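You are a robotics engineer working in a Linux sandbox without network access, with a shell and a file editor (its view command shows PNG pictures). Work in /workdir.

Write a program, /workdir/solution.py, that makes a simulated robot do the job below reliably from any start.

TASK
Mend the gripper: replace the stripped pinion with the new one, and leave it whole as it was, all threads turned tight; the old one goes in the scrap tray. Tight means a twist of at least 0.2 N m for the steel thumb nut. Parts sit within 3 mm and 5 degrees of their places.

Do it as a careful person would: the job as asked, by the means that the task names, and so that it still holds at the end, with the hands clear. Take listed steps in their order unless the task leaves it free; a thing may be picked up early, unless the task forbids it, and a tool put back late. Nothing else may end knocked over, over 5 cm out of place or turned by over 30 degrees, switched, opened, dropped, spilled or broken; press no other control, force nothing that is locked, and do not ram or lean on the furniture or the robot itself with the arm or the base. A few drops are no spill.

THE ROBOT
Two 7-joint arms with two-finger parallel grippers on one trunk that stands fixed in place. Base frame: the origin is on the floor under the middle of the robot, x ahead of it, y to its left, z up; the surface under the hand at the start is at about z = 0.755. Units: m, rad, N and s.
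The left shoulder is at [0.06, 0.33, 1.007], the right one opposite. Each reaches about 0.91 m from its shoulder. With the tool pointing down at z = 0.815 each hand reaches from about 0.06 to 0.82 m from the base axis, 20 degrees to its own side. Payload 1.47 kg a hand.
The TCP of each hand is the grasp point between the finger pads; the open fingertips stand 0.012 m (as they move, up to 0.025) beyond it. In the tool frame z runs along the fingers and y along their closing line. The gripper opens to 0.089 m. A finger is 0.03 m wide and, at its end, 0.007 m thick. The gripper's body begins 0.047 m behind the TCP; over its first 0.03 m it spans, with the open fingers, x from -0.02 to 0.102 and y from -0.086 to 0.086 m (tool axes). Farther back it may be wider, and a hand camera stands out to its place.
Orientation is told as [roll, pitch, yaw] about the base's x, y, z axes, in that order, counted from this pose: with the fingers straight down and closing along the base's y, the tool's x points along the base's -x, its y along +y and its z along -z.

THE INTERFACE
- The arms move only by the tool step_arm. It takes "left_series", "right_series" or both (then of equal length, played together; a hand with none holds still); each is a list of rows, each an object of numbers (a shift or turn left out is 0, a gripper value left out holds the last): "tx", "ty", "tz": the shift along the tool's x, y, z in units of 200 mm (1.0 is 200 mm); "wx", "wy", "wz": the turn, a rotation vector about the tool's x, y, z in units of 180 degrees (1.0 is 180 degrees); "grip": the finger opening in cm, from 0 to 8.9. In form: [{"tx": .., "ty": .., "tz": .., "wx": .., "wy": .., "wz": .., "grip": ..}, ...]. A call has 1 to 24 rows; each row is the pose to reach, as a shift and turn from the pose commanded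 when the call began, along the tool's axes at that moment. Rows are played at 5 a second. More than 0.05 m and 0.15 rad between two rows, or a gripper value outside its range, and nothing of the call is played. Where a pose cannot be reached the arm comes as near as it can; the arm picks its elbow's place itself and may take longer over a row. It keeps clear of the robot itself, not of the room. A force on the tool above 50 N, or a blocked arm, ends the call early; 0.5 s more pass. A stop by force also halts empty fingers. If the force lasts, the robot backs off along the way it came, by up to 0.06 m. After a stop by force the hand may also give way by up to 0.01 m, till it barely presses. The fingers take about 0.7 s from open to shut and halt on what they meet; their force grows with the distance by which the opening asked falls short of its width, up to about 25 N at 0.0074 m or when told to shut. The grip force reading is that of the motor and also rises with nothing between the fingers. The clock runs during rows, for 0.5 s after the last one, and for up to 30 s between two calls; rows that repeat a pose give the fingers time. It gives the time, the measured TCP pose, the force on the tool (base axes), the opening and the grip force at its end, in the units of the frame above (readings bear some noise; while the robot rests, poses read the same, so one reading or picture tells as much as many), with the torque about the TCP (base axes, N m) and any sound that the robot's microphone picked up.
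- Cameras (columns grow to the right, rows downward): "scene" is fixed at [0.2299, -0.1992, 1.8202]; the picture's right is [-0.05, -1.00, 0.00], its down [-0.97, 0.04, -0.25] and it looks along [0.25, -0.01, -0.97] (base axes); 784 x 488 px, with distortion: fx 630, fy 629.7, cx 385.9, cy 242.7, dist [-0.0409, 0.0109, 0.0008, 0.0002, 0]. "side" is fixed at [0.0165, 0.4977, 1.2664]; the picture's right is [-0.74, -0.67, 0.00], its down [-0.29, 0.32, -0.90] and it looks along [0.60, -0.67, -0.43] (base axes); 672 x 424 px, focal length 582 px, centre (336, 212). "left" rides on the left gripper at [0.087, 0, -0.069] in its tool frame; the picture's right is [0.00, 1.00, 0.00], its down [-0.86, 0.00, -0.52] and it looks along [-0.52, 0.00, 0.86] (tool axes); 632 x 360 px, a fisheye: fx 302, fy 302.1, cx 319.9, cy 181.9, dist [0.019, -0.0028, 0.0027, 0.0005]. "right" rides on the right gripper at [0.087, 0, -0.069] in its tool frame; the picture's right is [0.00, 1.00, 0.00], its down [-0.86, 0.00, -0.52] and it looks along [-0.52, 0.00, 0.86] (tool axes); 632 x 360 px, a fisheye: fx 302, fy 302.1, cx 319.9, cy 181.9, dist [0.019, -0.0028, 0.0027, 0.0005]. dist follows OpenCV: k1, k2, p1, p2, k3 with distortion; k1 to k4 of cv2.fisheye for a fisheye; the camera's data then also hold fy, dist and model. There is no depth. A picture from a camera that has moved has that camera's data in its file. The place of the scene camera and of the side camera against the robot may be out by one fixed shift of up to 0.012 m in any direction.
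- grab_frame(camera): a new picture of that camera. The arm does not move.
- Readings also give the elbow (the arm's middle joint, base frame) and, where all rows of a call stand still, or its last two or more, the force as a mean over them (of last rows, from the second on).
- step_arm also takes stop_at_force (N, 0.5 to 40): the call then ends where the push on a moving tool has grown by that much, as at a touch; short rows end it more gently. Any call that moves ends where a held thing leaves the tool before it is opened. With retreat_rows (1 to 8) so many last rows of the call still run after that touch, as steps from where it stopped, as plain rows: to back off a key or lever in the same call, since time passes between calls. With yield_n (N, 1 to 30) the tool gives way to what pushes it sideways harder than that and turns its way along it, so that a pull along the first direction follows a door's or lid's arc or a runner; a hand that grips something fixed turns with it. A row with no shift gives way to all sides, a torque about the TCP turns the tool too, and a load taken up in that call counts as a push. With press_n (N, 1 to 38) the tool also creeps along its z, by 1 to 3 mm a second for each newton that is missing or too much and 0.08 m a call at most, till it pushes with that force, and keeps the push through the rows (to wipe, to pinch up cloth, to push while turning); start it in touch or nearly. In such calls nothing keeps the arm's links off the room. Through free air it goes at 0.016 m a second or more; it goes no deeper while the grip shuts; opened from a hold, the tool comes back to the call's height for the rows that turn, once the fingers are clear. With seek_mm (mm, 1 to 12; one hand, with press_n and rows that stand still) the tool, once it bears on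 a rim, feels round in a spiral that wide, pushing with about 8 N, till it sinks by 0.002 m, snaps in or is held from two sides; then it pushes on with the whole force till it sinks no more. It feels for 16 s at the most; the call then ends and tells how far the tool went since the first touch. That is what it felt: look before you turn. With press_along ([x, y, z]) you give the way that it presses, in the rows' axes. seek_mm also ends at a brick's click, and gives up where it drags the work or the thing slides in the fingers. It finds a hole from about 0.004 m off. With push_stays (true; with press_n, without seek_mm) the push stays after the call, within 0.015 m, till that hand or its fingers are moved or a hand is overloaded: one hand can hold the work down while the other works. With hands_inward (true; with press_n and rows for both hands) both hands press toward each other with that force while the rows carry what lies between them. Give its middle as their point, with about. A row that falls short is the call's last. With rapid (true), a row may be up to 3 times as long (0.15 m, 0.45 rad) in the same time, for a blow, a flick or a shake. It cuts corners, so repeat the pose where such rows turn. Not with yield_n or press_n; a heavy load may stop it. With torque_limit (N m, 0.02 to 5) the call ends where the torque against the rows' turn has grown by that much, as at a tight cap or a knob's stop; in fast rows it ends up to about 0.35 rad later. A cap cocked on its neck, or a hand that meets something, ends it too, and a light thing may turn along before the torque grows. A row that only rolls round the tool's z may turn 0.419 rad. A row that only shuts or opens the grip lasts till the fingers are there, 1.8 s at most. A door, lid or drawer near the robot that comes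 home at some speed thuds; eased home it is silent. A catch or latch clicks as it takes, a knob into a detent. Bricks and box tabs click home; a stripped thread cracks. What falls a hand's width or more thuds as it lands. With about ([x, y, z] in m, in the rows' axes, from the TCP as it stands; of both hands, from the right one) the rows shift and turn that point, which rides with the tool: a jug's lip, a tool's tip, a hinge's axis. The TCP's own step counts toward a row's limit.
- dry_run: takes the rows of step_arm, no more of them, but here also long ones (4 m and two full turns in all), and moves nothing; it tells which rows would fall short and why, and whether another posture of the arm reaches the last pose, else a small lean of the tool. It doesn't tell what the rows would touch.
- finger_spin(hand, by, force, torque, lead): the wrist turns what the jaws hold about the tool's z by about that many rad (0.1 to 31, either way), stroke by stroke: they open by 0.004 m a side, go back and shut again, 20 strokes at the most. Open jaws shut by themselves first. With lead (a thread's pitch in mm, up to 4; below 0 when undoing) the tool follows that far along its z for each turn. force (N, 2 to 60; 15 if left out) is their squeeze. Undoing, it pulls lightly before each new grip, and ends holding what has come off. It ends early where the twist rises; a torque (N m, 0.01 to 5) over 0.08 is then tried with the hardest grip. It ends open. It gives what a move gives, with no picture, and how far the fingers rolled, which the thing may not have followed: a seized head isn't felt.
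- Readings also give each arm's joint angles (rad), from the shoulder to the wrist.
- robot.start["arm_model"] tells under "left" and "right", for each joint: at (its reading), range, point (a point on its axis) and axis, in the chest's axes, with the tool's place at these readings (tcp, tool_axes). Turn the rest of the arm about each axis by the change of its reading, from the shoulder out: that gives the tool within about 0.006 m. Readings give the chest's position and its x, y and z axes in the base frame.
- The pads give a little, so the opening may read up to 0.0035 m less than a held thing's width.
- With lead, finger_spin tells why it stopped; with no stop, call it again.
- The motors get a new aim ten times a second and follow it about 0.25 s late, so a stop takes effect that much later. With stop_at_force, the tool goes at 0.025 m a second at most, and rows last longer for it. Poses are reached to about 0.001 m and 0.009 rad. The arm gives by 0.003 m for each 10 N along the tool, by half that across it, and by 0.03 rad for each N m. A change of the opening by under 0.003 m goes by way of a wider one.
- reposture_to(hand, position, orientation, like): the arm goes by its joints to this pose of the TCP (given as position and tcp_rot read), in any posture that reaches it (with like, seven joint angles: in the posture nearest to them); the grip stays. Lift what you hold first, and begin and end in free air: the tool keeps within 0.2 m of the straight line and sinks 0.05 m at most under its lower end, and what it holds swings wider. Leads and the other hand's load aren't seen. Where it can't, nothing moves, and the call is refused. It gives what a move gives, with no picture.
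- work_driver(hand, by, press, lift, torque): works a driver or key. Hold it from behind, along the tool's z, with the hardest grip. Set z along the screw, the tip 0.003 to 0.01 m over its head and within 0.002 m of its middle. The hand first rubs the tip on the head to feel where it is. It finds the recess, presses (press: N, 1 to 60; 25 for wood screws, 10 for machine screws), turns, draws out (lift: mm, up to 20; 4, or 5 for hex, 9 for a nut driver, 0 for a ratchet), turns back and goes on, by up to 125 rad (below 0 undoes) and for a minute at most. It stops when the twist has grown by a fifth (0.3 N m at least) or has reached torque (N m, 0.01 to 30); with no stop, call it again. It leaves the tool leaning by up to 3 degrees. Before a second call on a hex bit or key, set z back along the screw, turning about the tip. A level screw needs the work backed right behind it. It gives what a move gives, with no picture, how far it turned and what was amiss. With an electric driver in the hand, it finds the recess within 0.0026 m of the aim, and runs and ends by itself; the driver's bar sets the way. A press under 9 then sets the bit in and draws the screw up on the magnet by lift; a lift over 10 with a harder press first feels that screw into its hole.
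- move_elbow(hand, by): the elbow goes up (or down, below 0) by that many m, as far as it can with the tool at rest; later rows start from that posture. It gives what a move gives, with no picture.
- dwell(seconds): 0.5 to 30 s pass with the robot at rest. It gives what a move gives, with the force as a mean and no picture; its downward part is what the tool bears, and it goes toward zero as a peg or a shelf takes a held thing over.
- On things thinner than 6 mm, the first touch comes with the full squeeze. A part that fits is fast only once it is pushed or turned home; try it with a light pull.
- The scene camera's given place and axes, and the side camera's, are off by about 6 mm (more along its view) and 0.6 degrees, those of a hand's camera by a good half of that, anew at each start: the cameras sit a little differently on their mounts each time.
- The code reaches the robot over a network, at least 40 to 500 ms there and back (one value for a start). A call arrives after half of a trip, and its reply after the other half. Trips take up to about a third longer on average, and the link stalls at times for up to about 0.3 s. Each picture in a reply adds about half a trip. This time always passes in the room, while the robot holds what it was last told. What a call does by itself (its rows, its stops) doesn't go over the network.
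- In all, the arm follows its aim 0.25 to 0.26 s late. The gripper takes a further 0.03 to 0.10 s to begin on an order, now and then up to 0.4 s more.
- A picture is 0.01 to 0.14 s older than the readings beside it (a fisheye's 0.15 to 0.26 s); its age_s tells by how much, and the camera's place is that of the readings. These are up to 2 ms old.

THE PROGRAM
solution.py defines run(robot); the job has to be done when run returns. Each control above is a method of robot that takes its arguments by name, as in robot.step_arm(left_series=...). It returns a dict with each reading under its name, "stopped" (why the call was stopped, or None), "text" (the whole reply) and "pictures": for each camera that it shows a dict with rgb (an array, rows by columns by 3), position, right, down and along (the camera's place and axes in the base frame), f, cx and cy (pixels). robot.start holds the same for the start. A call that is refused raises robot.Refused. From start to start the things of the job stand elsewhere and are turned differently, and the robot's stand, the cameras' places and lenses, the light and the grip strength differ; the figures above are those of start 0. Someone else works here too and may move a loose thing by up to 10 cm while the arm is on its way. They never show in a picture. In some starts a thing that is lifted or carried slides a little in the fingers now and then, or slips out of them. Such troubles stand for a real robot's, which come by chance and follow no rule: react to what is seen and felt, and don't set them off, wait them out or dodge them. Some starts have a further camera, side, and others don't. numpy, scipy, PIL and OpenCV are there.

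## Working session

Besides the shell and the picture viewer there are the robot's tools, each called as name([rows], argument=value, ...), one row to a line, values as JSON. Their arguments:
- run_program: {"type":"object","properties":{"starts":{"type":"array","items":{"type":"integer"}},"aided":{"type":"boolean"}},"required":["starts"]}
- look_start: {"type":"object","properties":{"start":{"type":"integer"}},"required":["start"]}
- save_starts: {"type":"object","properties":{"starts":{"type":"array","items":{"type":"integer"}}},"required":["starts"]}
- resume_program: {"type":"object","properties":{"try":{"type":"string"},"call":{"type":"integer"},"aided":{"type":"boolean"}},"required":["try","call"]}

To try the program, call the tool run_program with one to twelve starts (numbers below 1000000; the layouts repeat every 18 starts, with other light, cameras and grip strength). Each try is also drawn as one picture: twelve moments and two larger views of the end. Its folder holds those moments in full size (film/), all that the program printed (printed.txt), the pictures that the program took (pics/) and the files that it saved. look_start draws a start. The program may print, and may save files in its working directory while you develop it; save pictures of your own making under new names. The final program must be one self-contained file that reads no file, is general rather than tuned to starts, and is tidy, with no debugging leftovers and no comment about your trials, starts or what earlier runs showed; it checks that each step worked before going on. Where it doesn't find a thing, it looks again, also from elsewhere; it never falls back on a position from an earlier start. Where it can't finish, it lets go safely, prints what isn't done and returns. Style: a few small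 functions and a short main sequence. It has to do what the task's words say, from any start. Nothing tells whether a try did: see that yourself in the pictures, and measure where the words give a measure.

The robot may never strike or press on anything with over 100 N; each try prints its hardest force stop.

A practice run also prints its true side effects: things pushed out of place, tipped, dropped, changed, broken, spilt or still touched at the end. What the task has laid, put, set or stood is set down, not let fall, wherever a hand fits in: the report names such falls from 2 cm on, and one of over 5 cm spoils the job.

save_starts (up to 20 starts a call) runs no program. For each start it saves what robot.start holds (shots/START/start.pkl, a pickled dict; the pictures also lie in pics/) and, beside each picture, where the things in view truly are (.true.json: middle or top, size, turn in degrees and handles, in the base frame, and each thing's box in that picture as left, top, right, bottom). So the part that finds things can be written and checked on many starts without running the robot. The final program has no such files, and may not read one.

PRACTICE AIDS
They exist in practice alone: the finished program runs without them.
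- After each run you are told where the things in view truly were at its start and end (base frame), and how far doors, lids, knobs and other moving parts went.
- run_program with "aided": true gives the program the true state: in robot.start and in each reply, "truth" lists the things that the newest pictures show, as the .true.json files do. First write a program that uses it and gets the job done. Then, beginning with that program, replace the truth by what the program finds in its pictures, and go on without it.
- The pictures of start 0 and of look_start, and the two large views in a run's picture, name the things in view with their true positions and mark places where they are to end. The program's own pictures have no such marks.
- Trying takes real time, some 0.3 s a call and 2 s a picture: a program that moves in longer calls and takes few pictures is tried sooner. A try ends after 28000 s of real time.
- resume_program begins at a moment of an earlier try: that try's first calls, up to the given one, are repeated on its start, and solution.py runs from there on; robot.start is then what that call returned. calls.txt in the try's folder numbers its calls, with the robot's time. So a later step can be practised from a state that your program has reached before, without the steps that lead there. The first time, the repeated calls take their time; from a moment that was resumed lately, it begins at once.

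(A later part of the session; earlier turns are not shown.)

View /workdir/view/a.png

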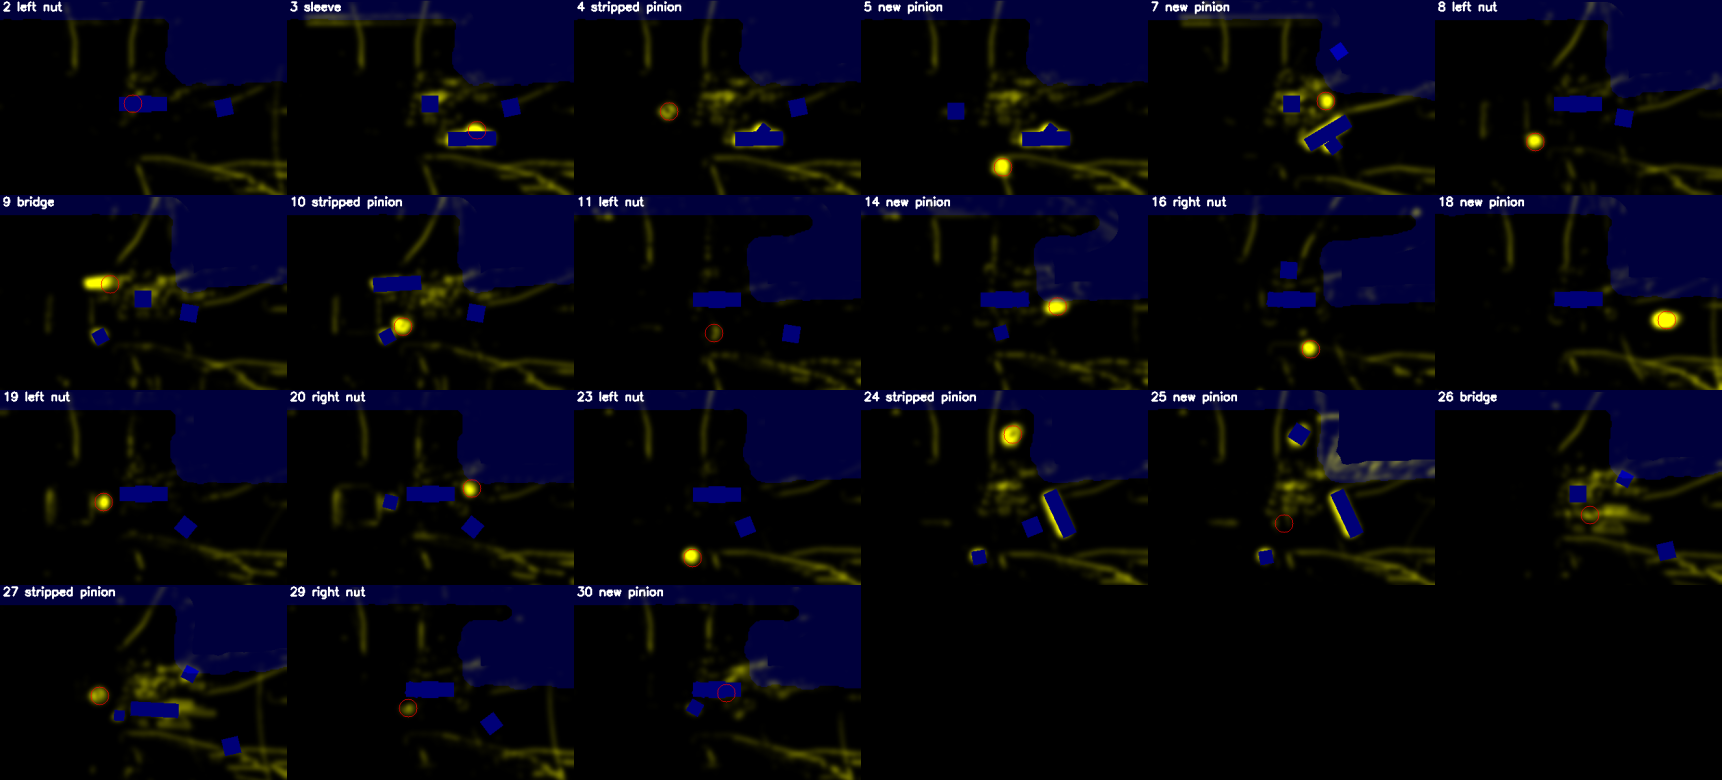

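```bash
cd /workdir; ls; wc -l dev/*.py | tail -60
```

```text
__pycache__
dev
pics
runs
shots
solution.py
start0
view
    68 dev/base.py
    24 dev/c1.py
    22 dev/c2.py
     7 dev/calls.py
    20 dev/cam.py
     9 dev/data.py
    67 dev/drop.py
    52 dev/drop2.py
     9 dev/e1.py
    23 dev/e2.py
    31 dev/e3.py
    25 dev/e4.py
    43 dev/e5.py
    23 dev/e6.py
    46 dev/e7.py
    36 dev/e8.py
    45 dev/ev1.py
     6 dev/ev10.py
    34 dev/ev11.py
    30 dev/ev12.py
    18 dev/ev13.py
    18 dev/ev14.py
    44 dev/ev15.py
    23 dev/ev2.py
    12 dev/ev3.py
    32 dev/ev4.py
    33 dev/ev5.py
    12 dev/ev6.py
    18 dev/ev7.py
    26 dev/ev8.py
    22 dev/ev9.py
    33 dev/events.py
    53 dev/fp.py
    10 dev/grips.py
    47 dev/hand.py
   403 dev/job0.py
   128 dev/m.py
    15 dev/maps.py
    10 dev/mont.py
   949 dev/prog.py
   935 dev/prog_027.py
    10 dev/show.py
  1005 dev/sol_025.py
  1036 dev/sol_027.py
   101 dev/spy.py
    32 dev/strays.py
    24 dev/t1.py
    21 dev/t2.py
     9 dev/t3.py
    29 dev/t4.py
    20 dev/t5.py
    27 dev/t6.py
    21 dev/t7.py
     8 dev/tr.py
   141 dev/v.py
    80 dev/v_old.py
  6025 total
```

```bash
cd /workdir; sed -n 1,480p dev/prog.py
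```

```text
"""Mends the gripper on the bench: takes it apart, scraps the stripped pinion, and builds it up with the new one.

Lengths are in metres, angles in radians. A part's place is the middle of its underside.
A hand's heading is the direction from its fingers to its camera.
"""
from collections import namedtuple
from dataclasses import dataclass
from functools import cached_property

import cv2
import numpy as np
from scipy import ndimage, optimize
from scipy.spatial.transform import Rotation

UP = np.array([0.0, 0.0, 1.0])
LEFT = np.pi / 2


class Trouble(Exception):
    """A step that did not work."""


def wrap(angle, period=2 * np.pi):
    return (angle + period / 2) % period - period / 2


def apart(first, second):
    """The distance between places, seen from above."""
    return np.linalg.norm(first[..., :2] - second[..., :2], axis=-1)


def towards(heading):
    return np.array([np.cos(heading), np.sin(heading), 0.0])


def grid(middle, cells, step):
    x, y = np.mgrid[-cells:cells + 1, -cells:cells + 1] * step
    return middle + np.dstack([x, y, 0 * x])


# The parts

Edge = namedtuple("Edge", "level points normals dark_inside")


def circle(level, radius, middle=0.0, dark_inside=False):
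    normals = np.exp(2j * np.pi * np.arange(48) / 48)
    return Edge(level, middle + radius * normals, normals, dark_inside)


def polygon(level, corners, dark_inside=False):
    sides, count = np.roll(corners, -1) - corners, 2 + 64 // len(corners)
    points = corners[:, None] + np.outer(sides, np.arange(0.5, count) / count)
    return Edge(level, points.ravel(), np.repeat(-1j * sides / np.abs(sides), count), dark_inside)


def rectangle(level, length, width, dark_inside=False):
    return polygon(level, (length * np.array([1, -1, -1, 1]) + 1j * width * np.array([1, 1, -1, -1])) / 2, dark_inside)


def teeth(level, count, root, tip):
    return polygon(level, np.outer(np.exp(2j * np.pi * np.arange(count) / count), [np.conj(root), tip, root]).ravel())


@dataclass(eq=False)
class Kind:
    size: tuple      # length, width and height
    grip: float      # width between the fingers
    hold: float      # height of the TCP over the underside
    seat: float      # height over the table when it is fitted
    entry: float     # height over the table of the tip of its shaft or stud
    symmetry: float  # the turn after which it looks the same; 0 if it is round
    clear: float     # the score of a clear sighting
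    edges: list      # what is seen from above; the first two also show between the fingers


STUD, PITCH, THREAD = 0.052, 0.001, 0.006
NUT = Kind((0.026, 0.026, 0.014), 0.0258, 0.028, 0.107, 0.120, 0, 0.75,
           [circle(0.014, 0.0033, dark_inside=True), circle(0.014, 0.0129)])
BRIDGE = Kind((0.132, 0.028, 0.009), 0.0278, 0.0268, 0.098, 0.120, np.pi, 0.5,
              [circle(0.009, 0.0046), rectangle(0.009, 0.132, 0.028),
               circle(0.009, 0.0036, STUD), circle(0.009, 0.0036, -STUD)])
SLEEVE = Kind((0.0165, 0.0165, 0.013), 0.0165, 0.0272, 0.084, 0.107, 0, 0.75,
              [circle(0.013, 0.0044, dark_inside=True), circle(0.013, 0.00835)])
PINION = Kind((0.036, 0.036, 0.024), 0.0195, 0.038, 0.060, 0.107, np.pi / 2, 0.48,
              [rectangle(0.024, 0.0086, 0.0086, dark_inside=True), circle(0.024, 0.0088),
               teeth(0.010, 16, 0.0135 + 0.0022j, 0.018)])
TRAY, TRAY_FLOOR = (0.13, 0.11, 0.028), 0.004
# The gripper's base plate, housing, racks, shaft, studs, jaws and flange:
# how far behind the shaft, how far to either side of it, and the size.
BODY = [(0.017, 0, (0.174, 0.128, 0.008)), (0, 0, (0.136, 0.076, 0.06)), (-0.0225, 0, (0.128, 0.015, 0.07)),
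        (0.0225, 0, (0.128, 0.015, 0.07)), (0, 0, (0.009, 0.009, 0.107)), (0, STUD, (0.012, 0.012, 0.12)),
        (-0.038, 0.031, (0.016, 0.016, 0.07)), (-0.076, 0.029, (0.02, 0.076, 0.052)),
        (0.048, 0, (0.044, 0.022, 0.06)), (0.063, 0, (0.074, 0.01, 0.078))]


@dataclass(eq=False)
class Part:
    name: str
    kind: Kind
    home: np.ndarray
    place: np.ndarray
    yaw: float
    where: str = "seat"         # "seat", "table", "hand" or "lost"
    offset: np.ndarray = None   # its place in the tool's axes while it is held
    turn: float = 0.0           # its yaw against the hand's heading while it is held


# Seeing

Sighting = namedtuple("Sighting", "place yaw score")


def best(sightings):
    return max(sightings, key=lambda seen: seen.score)


class View:
    """A picture and its camera; `mount` corrects the camera's given place and axes."""

    def __init__(self, picture, mount=(0.0,) * 6):
        given = np.column_stack([picture[axis] for axis in ("right", "down", "along")])
        self.picture = picture
        self.position = picture["position"] + given @ mount[:3]
        self.axes = given @ Rotation.from_rotvec(mount[3:]).as_matrix()

    def project(self, points):
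        lens = self.picture
        x, y, z = np.moveaxis((points - self.position) @ self.axes, -1, 0)
        k = lens.get("dist", np.zeros(5))
        if lens.get("model") == "fisheye":
            angle = np.arctan2(np.hypot(x, y), z)
            spot = (x + 1j * y) / (np.hypot(x, y) + 1e-12) * angle * np.polyval([*k[3::-1], 1], angle ** 2)
        else:
            spot = (x + 1j * y) / np.maximum(z, 1e-3)
            spot = spot * np.polyval([k[1], k[0], 1], np.abs(spot) ** 2)
        return np.stack([lens["cx"] + lens["f"] * spot.real, lens["cy"] + lens.get("fy", lens["f"]) * spot.imag], -1)

    @cached_property
    def colours(self):
        """The picture in log colours, with the usual grey at 0."""
        colours = np.log(self.picture["rgb"].astype(np.float32) + 12)
        return colours - np.median(colours[colours.mean(-1) >= colours.mean()], axis=0)

    def plan(self, middle, cells, step):
        """The level plane through `middle` as seen from above: rows along x, columns along y."""
        spots = self.project(grid(middle, cells, step)).astype(np.float32)
        return cv2.remap(self.colours, spots, None, cv2.INTER_CUBIC, borderValue=(-2, -2, -2))


def blue(plan):
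    return np.clip((plan[..., 2] - plan[..., 0] - 0.1) / 0.2, 0, 1)


def orange(plan):
    return np.clip((plan[..., 0] - plan[..., 2] - 0.8) / 0.3, 0, 1)


def correlate(image, kernel):
    return cv2.filter2D(image.astype(np.float32), -1, kernel.astype(np.float32), borderType=cv2.BORDER_CONSTANT)


def outside(offsets, yaw, size):
    """How far offsets from the middle of a rectangle lie outside it."""
    turned = offsets @ [1, 1j, 0] * np.exp(-1j * yaw)
    return np.maximum(np.abs(turned.real) - size[0] / 2, np.abs(turned.imag) - size[1] / 2)


def find_patch(view, colour, size, near, reach, step=0.003):
    """The rectangle that is best filled with a colour, with none of it in a band around."""
    cells, top = int((reach + size[0]) / step), near + size[2] * UP
    filled, places = colour(view.plan(top, cells, step)), grid(near, cells, step)

    def at_yaw(yaw):
        distance = outside(grid(0, int(0.9 * size[0] / step), step), yaw, size)
        inner, band = distance < 0, (distance > 0.004) & (distance < 0.016)
        scores = correlate(filled, inner / inner.sum() - band / band.sum()) * (apart(places, near) < reach)
        return Sighting(places[scores > scores.max() - 0.003].mean(0), yaw, scores.max())

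    return best(map(at_yaw, np.radians(np.arange(0, 180, 5))))


def slope_field(plan, step):
    """Slopes of the red light as complex numbers, scaled so that faint and strong edges count alike."""
    along_x, along_y = np.gradient(ndimage.gaussian_filter(plan[..., 0], 0.0004 / step), 1000 * step)
    slope = along_x + 1j * along_y
    return slope / np.sqrt(ndimage.gaussian_filter(np.abs(slope) ** 2, 0.001 / step) + 0.03 ** 2)


def agreement(field, edge, yaw, step):
    """For each cell, how well the slopes around it follow an edge."""
    points, normals = np.exp(1j * yaw) * edge.points / step, np.exp(1j * yaw) * edge.normals
    if not edge.dark_inside:
        field, normals = field ** 2, normals ** 2
    half = int(np.abs(points).max()) + 2
    cells = np.arange(-half, half + 1)[:, None]
    kernel = np.maximum(1 - np.abs(cells - points.real), 0) * normals @ np.maximum(1 - np.abs(cells - points.imag), 0).T
    return (correlate(field.real, kernel.real) + correlate(field.imag, kernel.imag)) / len(points)


def find_edges(view, edges, near, reach, yaws=(0.0,), allowed=None):
    """Where, within reach and at about one of the yaws, the picture best shows these edges."""
    step = 0.0005 if reach < 0.03 else 0.001
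    cells = int((reach + max(np.abs(edge.points).max() for edge in edges)) / step) + 6
    fields = {level: slope_field(view.plan(near + level * UP, cells, step), step) for level in {e.level for e in edges}}
    places = grid(near, cells, step)
    possible = (apart(places, near) <= reach) & (allowed(places) if allowed else True)
    scores = np.array([sum(agreement(fields[edge.level], edge, yaw, step) for edge in edges) for yaw in yaws])
    index, row, column = np.unravel_index(np.where(possible, scores, -9).argmax(), scores.shape)
    units = np.array([1, 1, 0.03 if len(yaws) > 1 else 0])

    def misfit(change):
        x, y, yaw = [row, column, yaws[index]] + units * change
        total = 0
        for edge in edges:
            points, normals = x + 1j * y + np.exp(1j * yaw) * edge.points / step, np.exp(1j * yaw) * edge.normals
            across = ndimage.map_coordinates(fields[edge.level], [points.real, points.imag], order=1) / normals
            total -= (across if edge.dark_inside else across ** 2).real.mean()
        return total / len(edges)

    options = {"initial_simplex": np.eye(4, 3, -1), "xatol": 0.03}
    fit = optimize.minimize(misfit, np.zeros(3), method="Nelder-Mead", options=options)
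    return Sighting(places[row, column] + step * fit.x * [1, 1, 0], yaws[index] + units[2] * fit.x[2], -fit.fun)


def find_height(view, edges, foot, heights, yaws):
    """Find edges that are known to lie straight above or below `foot`."""
    seen = best(find_edges(view, edges, foot + height * UP, 0.002, yaws) for height in heights)
    ray = seen.place + edges[0].level * UP - view.position
    return seen._replace(place=seen.place + ray * ((foot - seen.place)[:2] @ ray[:2]) / (ray[:2] @ ray[:2]))


MAP_CELLS, MAP_STEP = 110, 0.004


def grow(mask, by):
    return ndimage.distance_transform_edt(~mask) * MAP_STEP <= by


def bare_table(view, middle):
    """The cells of the map that show wide, plain and grey ground coming close to its middle."""
    plan = view.plan(middle, MAP_CELLS, MAP_STEP)
    slope = np.linalg.norm([ndimage.gaussian_gradient_magnitude(plan[..., k], 0.8) for k in range(3)], axis=0)
    marked = (slope > 0.043) | (plan.mean(-1) < -1) | (np.ptp(plan, axis=-1) > 0.4)
    areas, _ = ndimage.label(~grow(marked, 0.018))
    close = np.unique(areas[apart(grid(middle, MAP_CELLS, MAP_STEP), middle) < 0.19])
    return grow(np.isin(areas, [k for k in close if k and np.sum(areas == k) * MAP_STEP ** 2 > 0.005]), 0.022)


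# Moving

WRIST_RANGE = np.radians(158)
ARM, WRIST = 0.695, 0.2  # from the shoulder to the wrist at the most, and from there to the TCP


def tool_axes(heading):
    """The axes of a tool that points down."""
    return Rotation.from_euler("ZX", [heading, np.pi]).as_matrix()


class Hand:
    """One arm, with its fingers pointing down."""

    def __init__(self, robot, side):
        self.robot, self.side, self.sign = robot, side, 1 if side == "left" else -1
        self.shoulder = np.add(robot.start["arm_model"][side]["point"][0], robot.start["chest position"])
        self.mount = np.zeros(6)
        self.adopt(robot.start)

    def read(self, name):
        return np.array(self.reading[f"{self.side}_{name}"], float)

    @property
    def position(self):
        return self.read("position")

    @property
    def axes(self):
        return Rotation.from_euler("xyz", self.read("tcp_rot")).as_matrix() @ tool_axes(np.pi)

    def azimuth(self, place):
        return np.arctan2(place[1] - self.shoulder[1], place[0] - self.shoulder[0])

    def within_reach(self, place):
        """The nearest place on its level that is neither too far from the shoulder nor too close to it."""
        distance, reach = apart(place, self.shoulder), np.sqrt(ARM ** 2 - (place[2] + WRIST - self.shoulder[2]) ** 2)
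        return place + (place - self.shoulder) * [1, 1, 0] * (np.clip(distance, 0.26, reach) / distance - 1)

    def reaches(self, place):
        return apart(place, self.within_reach(place)) < 0.001

    def view(self):
        return View(self.robot.grab_frame(camera=self.side)["pictures"][self.side], self.mount)

    def adopt(self, reading):
        """Take the measured pose as the one that the next rows count from."""
        self.reading = reading
        self.aim, self.aim_axes = self.position, self.axes
        rough = self.azimuth(self.aim) + self.sign * self.read("joint angles")[6]
        self.heading = rough + wrap(np.arctan2(self.aim_axes[0, 1], -self.aim_axes[1, 1]) - rough)

    def step(self, rows, **options):
        self.reading = self.robot.step_arm(**{f"{self.side}_series": rows}, **options)
        return self.reading["stopped"] or ""

    def play(self, poses, grip=None, **options):
        """Go through poses (x, y, z, heading); tells whether nothing stopped the hand."""
        for first in range(0, len(poses), 22):
            rows = []
            for pose in poses[first:first + 22]:
                shift = self.aim_axes.T @ (pose[:3] - self.aim) / 0.2
                turn = Rotation.from_matrix(self.aim_axes.T @ tool_axes(pose[3])).as_rotvec() / np.pi
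                rows.append(dict(zip(("tx", "ty", "tz", "wx", "wy", "wz"), [*shift.tolist(), *turn.tolist()])))
            if grip is not None:
                rows[0]["grip"] = 100 * grip
            stopped = self.step(rows, **options)
            if "row's line" in stopped:
                self.aim = self.aim + (self.position - self.aim) * UP
            elif stopped or "press_n" in options:
                self.adopt(self.reading)
            else:
                self.aim, self.heading, self.aim_axes = pose[:3], pose[3], tool_axes(pose[3])
            if stopped:
                return False
        return True

    def line(self, place, heading=None, stride=0.04, via=()):
        poses = [np.r_[self.aim, self.heading]]
        for end in (*via, np.r_[place, self.heading if heading is None else heading]):
            change = end - poses[-1]
            count = 1 + int(max(np.linalg.norm(change[:3]) / stride, abs(change[3]) / 0.13))
            poses.extend(np.linspace(poses[-1], end, count + 1)[1:])
        return [*poses[1:], end]

    def move(self, place, heading=None, grip=None, via=()):
        if not self.play(self.line(place, heading, via=via), grip):
            raise Trouble(f"the {self.side} hand was {self.reading['stopped']}")
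        if np.linalg.norm(self.position - place) > 0.015:
            self.adopt(self.reading)
            raise Trouble(f"the {self.side} hand fell short")

    def settle(self, place, heading=None):
        """Move, and take out the play of the joints."""
        self.move(place, heading)
        for _ in range(6):
            error = place - self.position
            if np.linalg.norm(error * [1, 1, 0.6]) < 0.0007:
                break
            self.move(self.aim + 0.7 * error)

    def feel(self, height, force, stride=0.004):
        """Go straight up or down to a height; tells whether something stopped the hand on the way."""
        return not self.play(self.line(self.aim + (height - self.position[2]) * UP, stride=stride), stop_at_force=force)

    def grip(self, opening):
        self.step([{"grip": 100 * opening}])

    def roll(self, angle, grip, pitch=0.0, stride=0.39, **options):
        """Set the grip, then turn the heading, following a thread; tells whether nothing stopped the hand."""
        rise, shares = pitch * angle / (2 * np.pi), np.linspace(0, 1, 2 + int(abs(angle) / stride))[1:]
        rows = [{"wz": float(-angle * share / np.pi), "tz": float(-rise * share / 0.2)} for share in shares]
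        if self.step([{"grip": 100 * grip}, *rows], **options):
            self.adopt(self.reading)
            return False
        self.aim, self.heading = self.aim + rise * UP, self.heading + angle
        self.aim_axes = self.aim_axes @ Rotation.from_euler("z", -angle).as_matrix()
        return True

    def swing(self, place, heading):
        """Go by the joints, through free air, to a posture with the elbow up."""
        azimuth = self.azimuth(place)
        like = np.array([-self.sign * azimuth, 0.3, 0, 1.6, 0, 1.3, self.sign * (heading - azimuth)])
        self.adopt(self.robot.reposture_to(hand=self.side, position=place.tolist(), like=like.tolist(),
                                           orientation=[0, 0, float(wrap(heading - np.pi))]))

    def park(self):
        self.swing(self.shoulder + [0.24, self.sign * 0.22, 0.143], self.sign * 1.5)


# The work place

TRAVEL, OVERVIEW = 0.178, 0.285  # heights of the TCP over the table
GAP = 0.013                      # by how much the open fingers are wider than a part


def block(place, yaw, size):
    """Points that fill a box."""
    along, across, up = np.meshgrid(*(np.linspace(0, side, 2 + int(side / 0.004)) for side in size))
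    level = (along - size[0] / 2 + 1j * (across - size[1] / 2)).ravel() * np.exp(1j * yaw)
    return place + np.column_stack([level.real, level.imag, up.ravel()])


def hand_points(opening):
    """Points on the fingers, and under the palm and the camera, in the tool's axes."""
    fingers = [(x, side * (opening / 2 + y), z) for x in (-0.015, 0, 0.015) for side in (-1, 1)
               for y, z in ((0, 0.0246), (0.008, 0.0246), (0.015, 0.01), (0.028, -0.02))]
    palm, camera = block(-0.047 * UP, 0, (0.07, 0.14, 0)), block(np.array([0.07, 0, -0.047]), 0, (0.07, 0.05, 0))
    return np.vstack([fingers, palm, camera])


class Bench:
    """The hands, and what is known of the things on the table."""

    def __init__(self, robot):
        self.robot = robot
        self.hands = [Hand(robot, "left"), Hand(robot, "right")]  # the one nearer to the gripper comes first
        self.hand = None                                          # the one that is over the table
        self.origin = np.array([0.45, 0.0, 0.755])                # the point of the table under the shaft
        self.yaw = LEFT                                           # the way of the bridge
        self.tray = self.bare = self.headroom = None
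        self.parts = []

    def at(self, behind, left, up=0.0):
        level = (left - 1j * behind) * np.exp(1j * self.yaw)
        return self.origin + [level.real, level.imag, up]

    def over(self, place, up):
        return np.r_[place[:2], self.origin[2] + up]

    def in_tray(self, places):
        return outside(places - self.tray.place, self.tray.yaw, TRAY) < -0.003

    def boxes(self, but=None):
        """The gripper, the tray's walls and the parts at rest, each as its place, yaw and size."""
        for behind, left, size in BODY:
            yield from ((self.at(behind, side), self.yaw, size) for side in {left, -left})
        for wall in range(4):
            yaw, length, width = self.tray.yaw + wall * LEFT, TRAY[wall % 2], TRAY[1 - wall % 2]
            yield self.tray.place + towards(yaw) * (length / 2 - 0.002), yaw, (0.004, width, TRAY[2])
        yield from ((p.place, p.yaw, p.kind.size) for p in self.parts if p.where in ("seat", "table") and p is not but)

    def room(self, points, but=None):
        """How far points are from the known things; below 0 inside one."""
        return np.min([np.maximum(outside(points - place, yaw, size), points[..., 2] - place[2] - size[2])
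                       for place, yaw, size in self.boxes(but)], axis=0)

    def ground(self, places, margin, but=None):
        """How high over the table the known things stand within a margin of places."""
        return np.max([(outside(places - place, yaw, size) < margin) * (place[2] + size[2] - self.origin[2])
                       for place, yaw, size in self.boxes(but)], axis=0)

    def from_tall(self, places):
        """How far places are from the ground that tall things stand on; below 0 on it."""
        cells = np.moveaxis((places - self.origin)[..., :2], -1, 0) / MAP_STEP + MAP_CELLS
        return ndimage.map_coordinates(self.headroom, cells, order=1, mode="nearest")

    def lowest(self, points, poses):
        """For each pose, the least height at which points that ride with the tool pass over all that is known."""
        places = np.array([pose[:3] + points @ tool_axes(pose[3]).T for pose in poses])
        ground = np.maximum(self.ground(places, 0.012), TRAY[2]) + 0.008
        return poses[:, 2] + (self.origin[2] + ground - places[..., 2]).max(axis=1)

    def clearance(self, part, place, heading):
        """The room that the open hand has around a part."""
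        points = place + part.kind.hold * UP + hand_points(part.kind.grip + GAP) @ tool_axes(heading).T
        return min(self.room(points, but=part).min(), self.from_tall(points).min() + 0.02)

    def best_heading(self, part):
        """The heading that gives the hand the most room at a loose part."""
        turns = np.arange(-24, 25)
        headings = part.yaw + np.pi * turns if part.kind is BRIDGE else np.radians(15) * turns
        headings = headings[np.abs(headings - self.hand.azimuth(part.place)) < WRIST_RANGE]
        return max(headings, key=lambda heading: min(self.clearance(part, part.place, heading), 0.016)
                   - 0.001 * abs(heading - LEFT))

    def free_spot(self, part, hands):
        """A bare spot near the gripper, away from other things and the table's front, in easy reach of the hands."""
        spots = grid(self.origin, MAP_CELLS, MAP_STEP)
        room = np.minimum(ndimage.distance_transform_edt(self.bare) * MAP_STEP, self.room(spots, but=part))
        length, width = part.kind.size[:2]
        room = ndimage.minimum_filter1d(room, 1 + int((length - width) / MAP_STEP), axis=1) - width / 2
        cost = 2 * apart(spots, part.home) - 12 * np.minimum(room, 0.03)
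        cost += 4 * np.maximum(self.origin[0] - 0.12 - spots[..., 0], 0)
        for hand in hands:
            cost += 5 * np.maximum(np.abs(apart(spots, hand.shoulder) - 0.47) - 0.12, 0)
            under_the_arm = np.linspace(spots, (spots + hand.shoulder) / 2, 6)
            cost += 12 * np.maximum(0.1 - self.from_tall(under_the_arm).min(axis=0), 0)
        for spot in spots[room > 0.02][np.argsort(cost[room > 0.02])][::3]:
            if all(hand.reaches(spot) for hand in hands) and self.clearance(part, spot, LEFT) > 0.02:
                return spot
```

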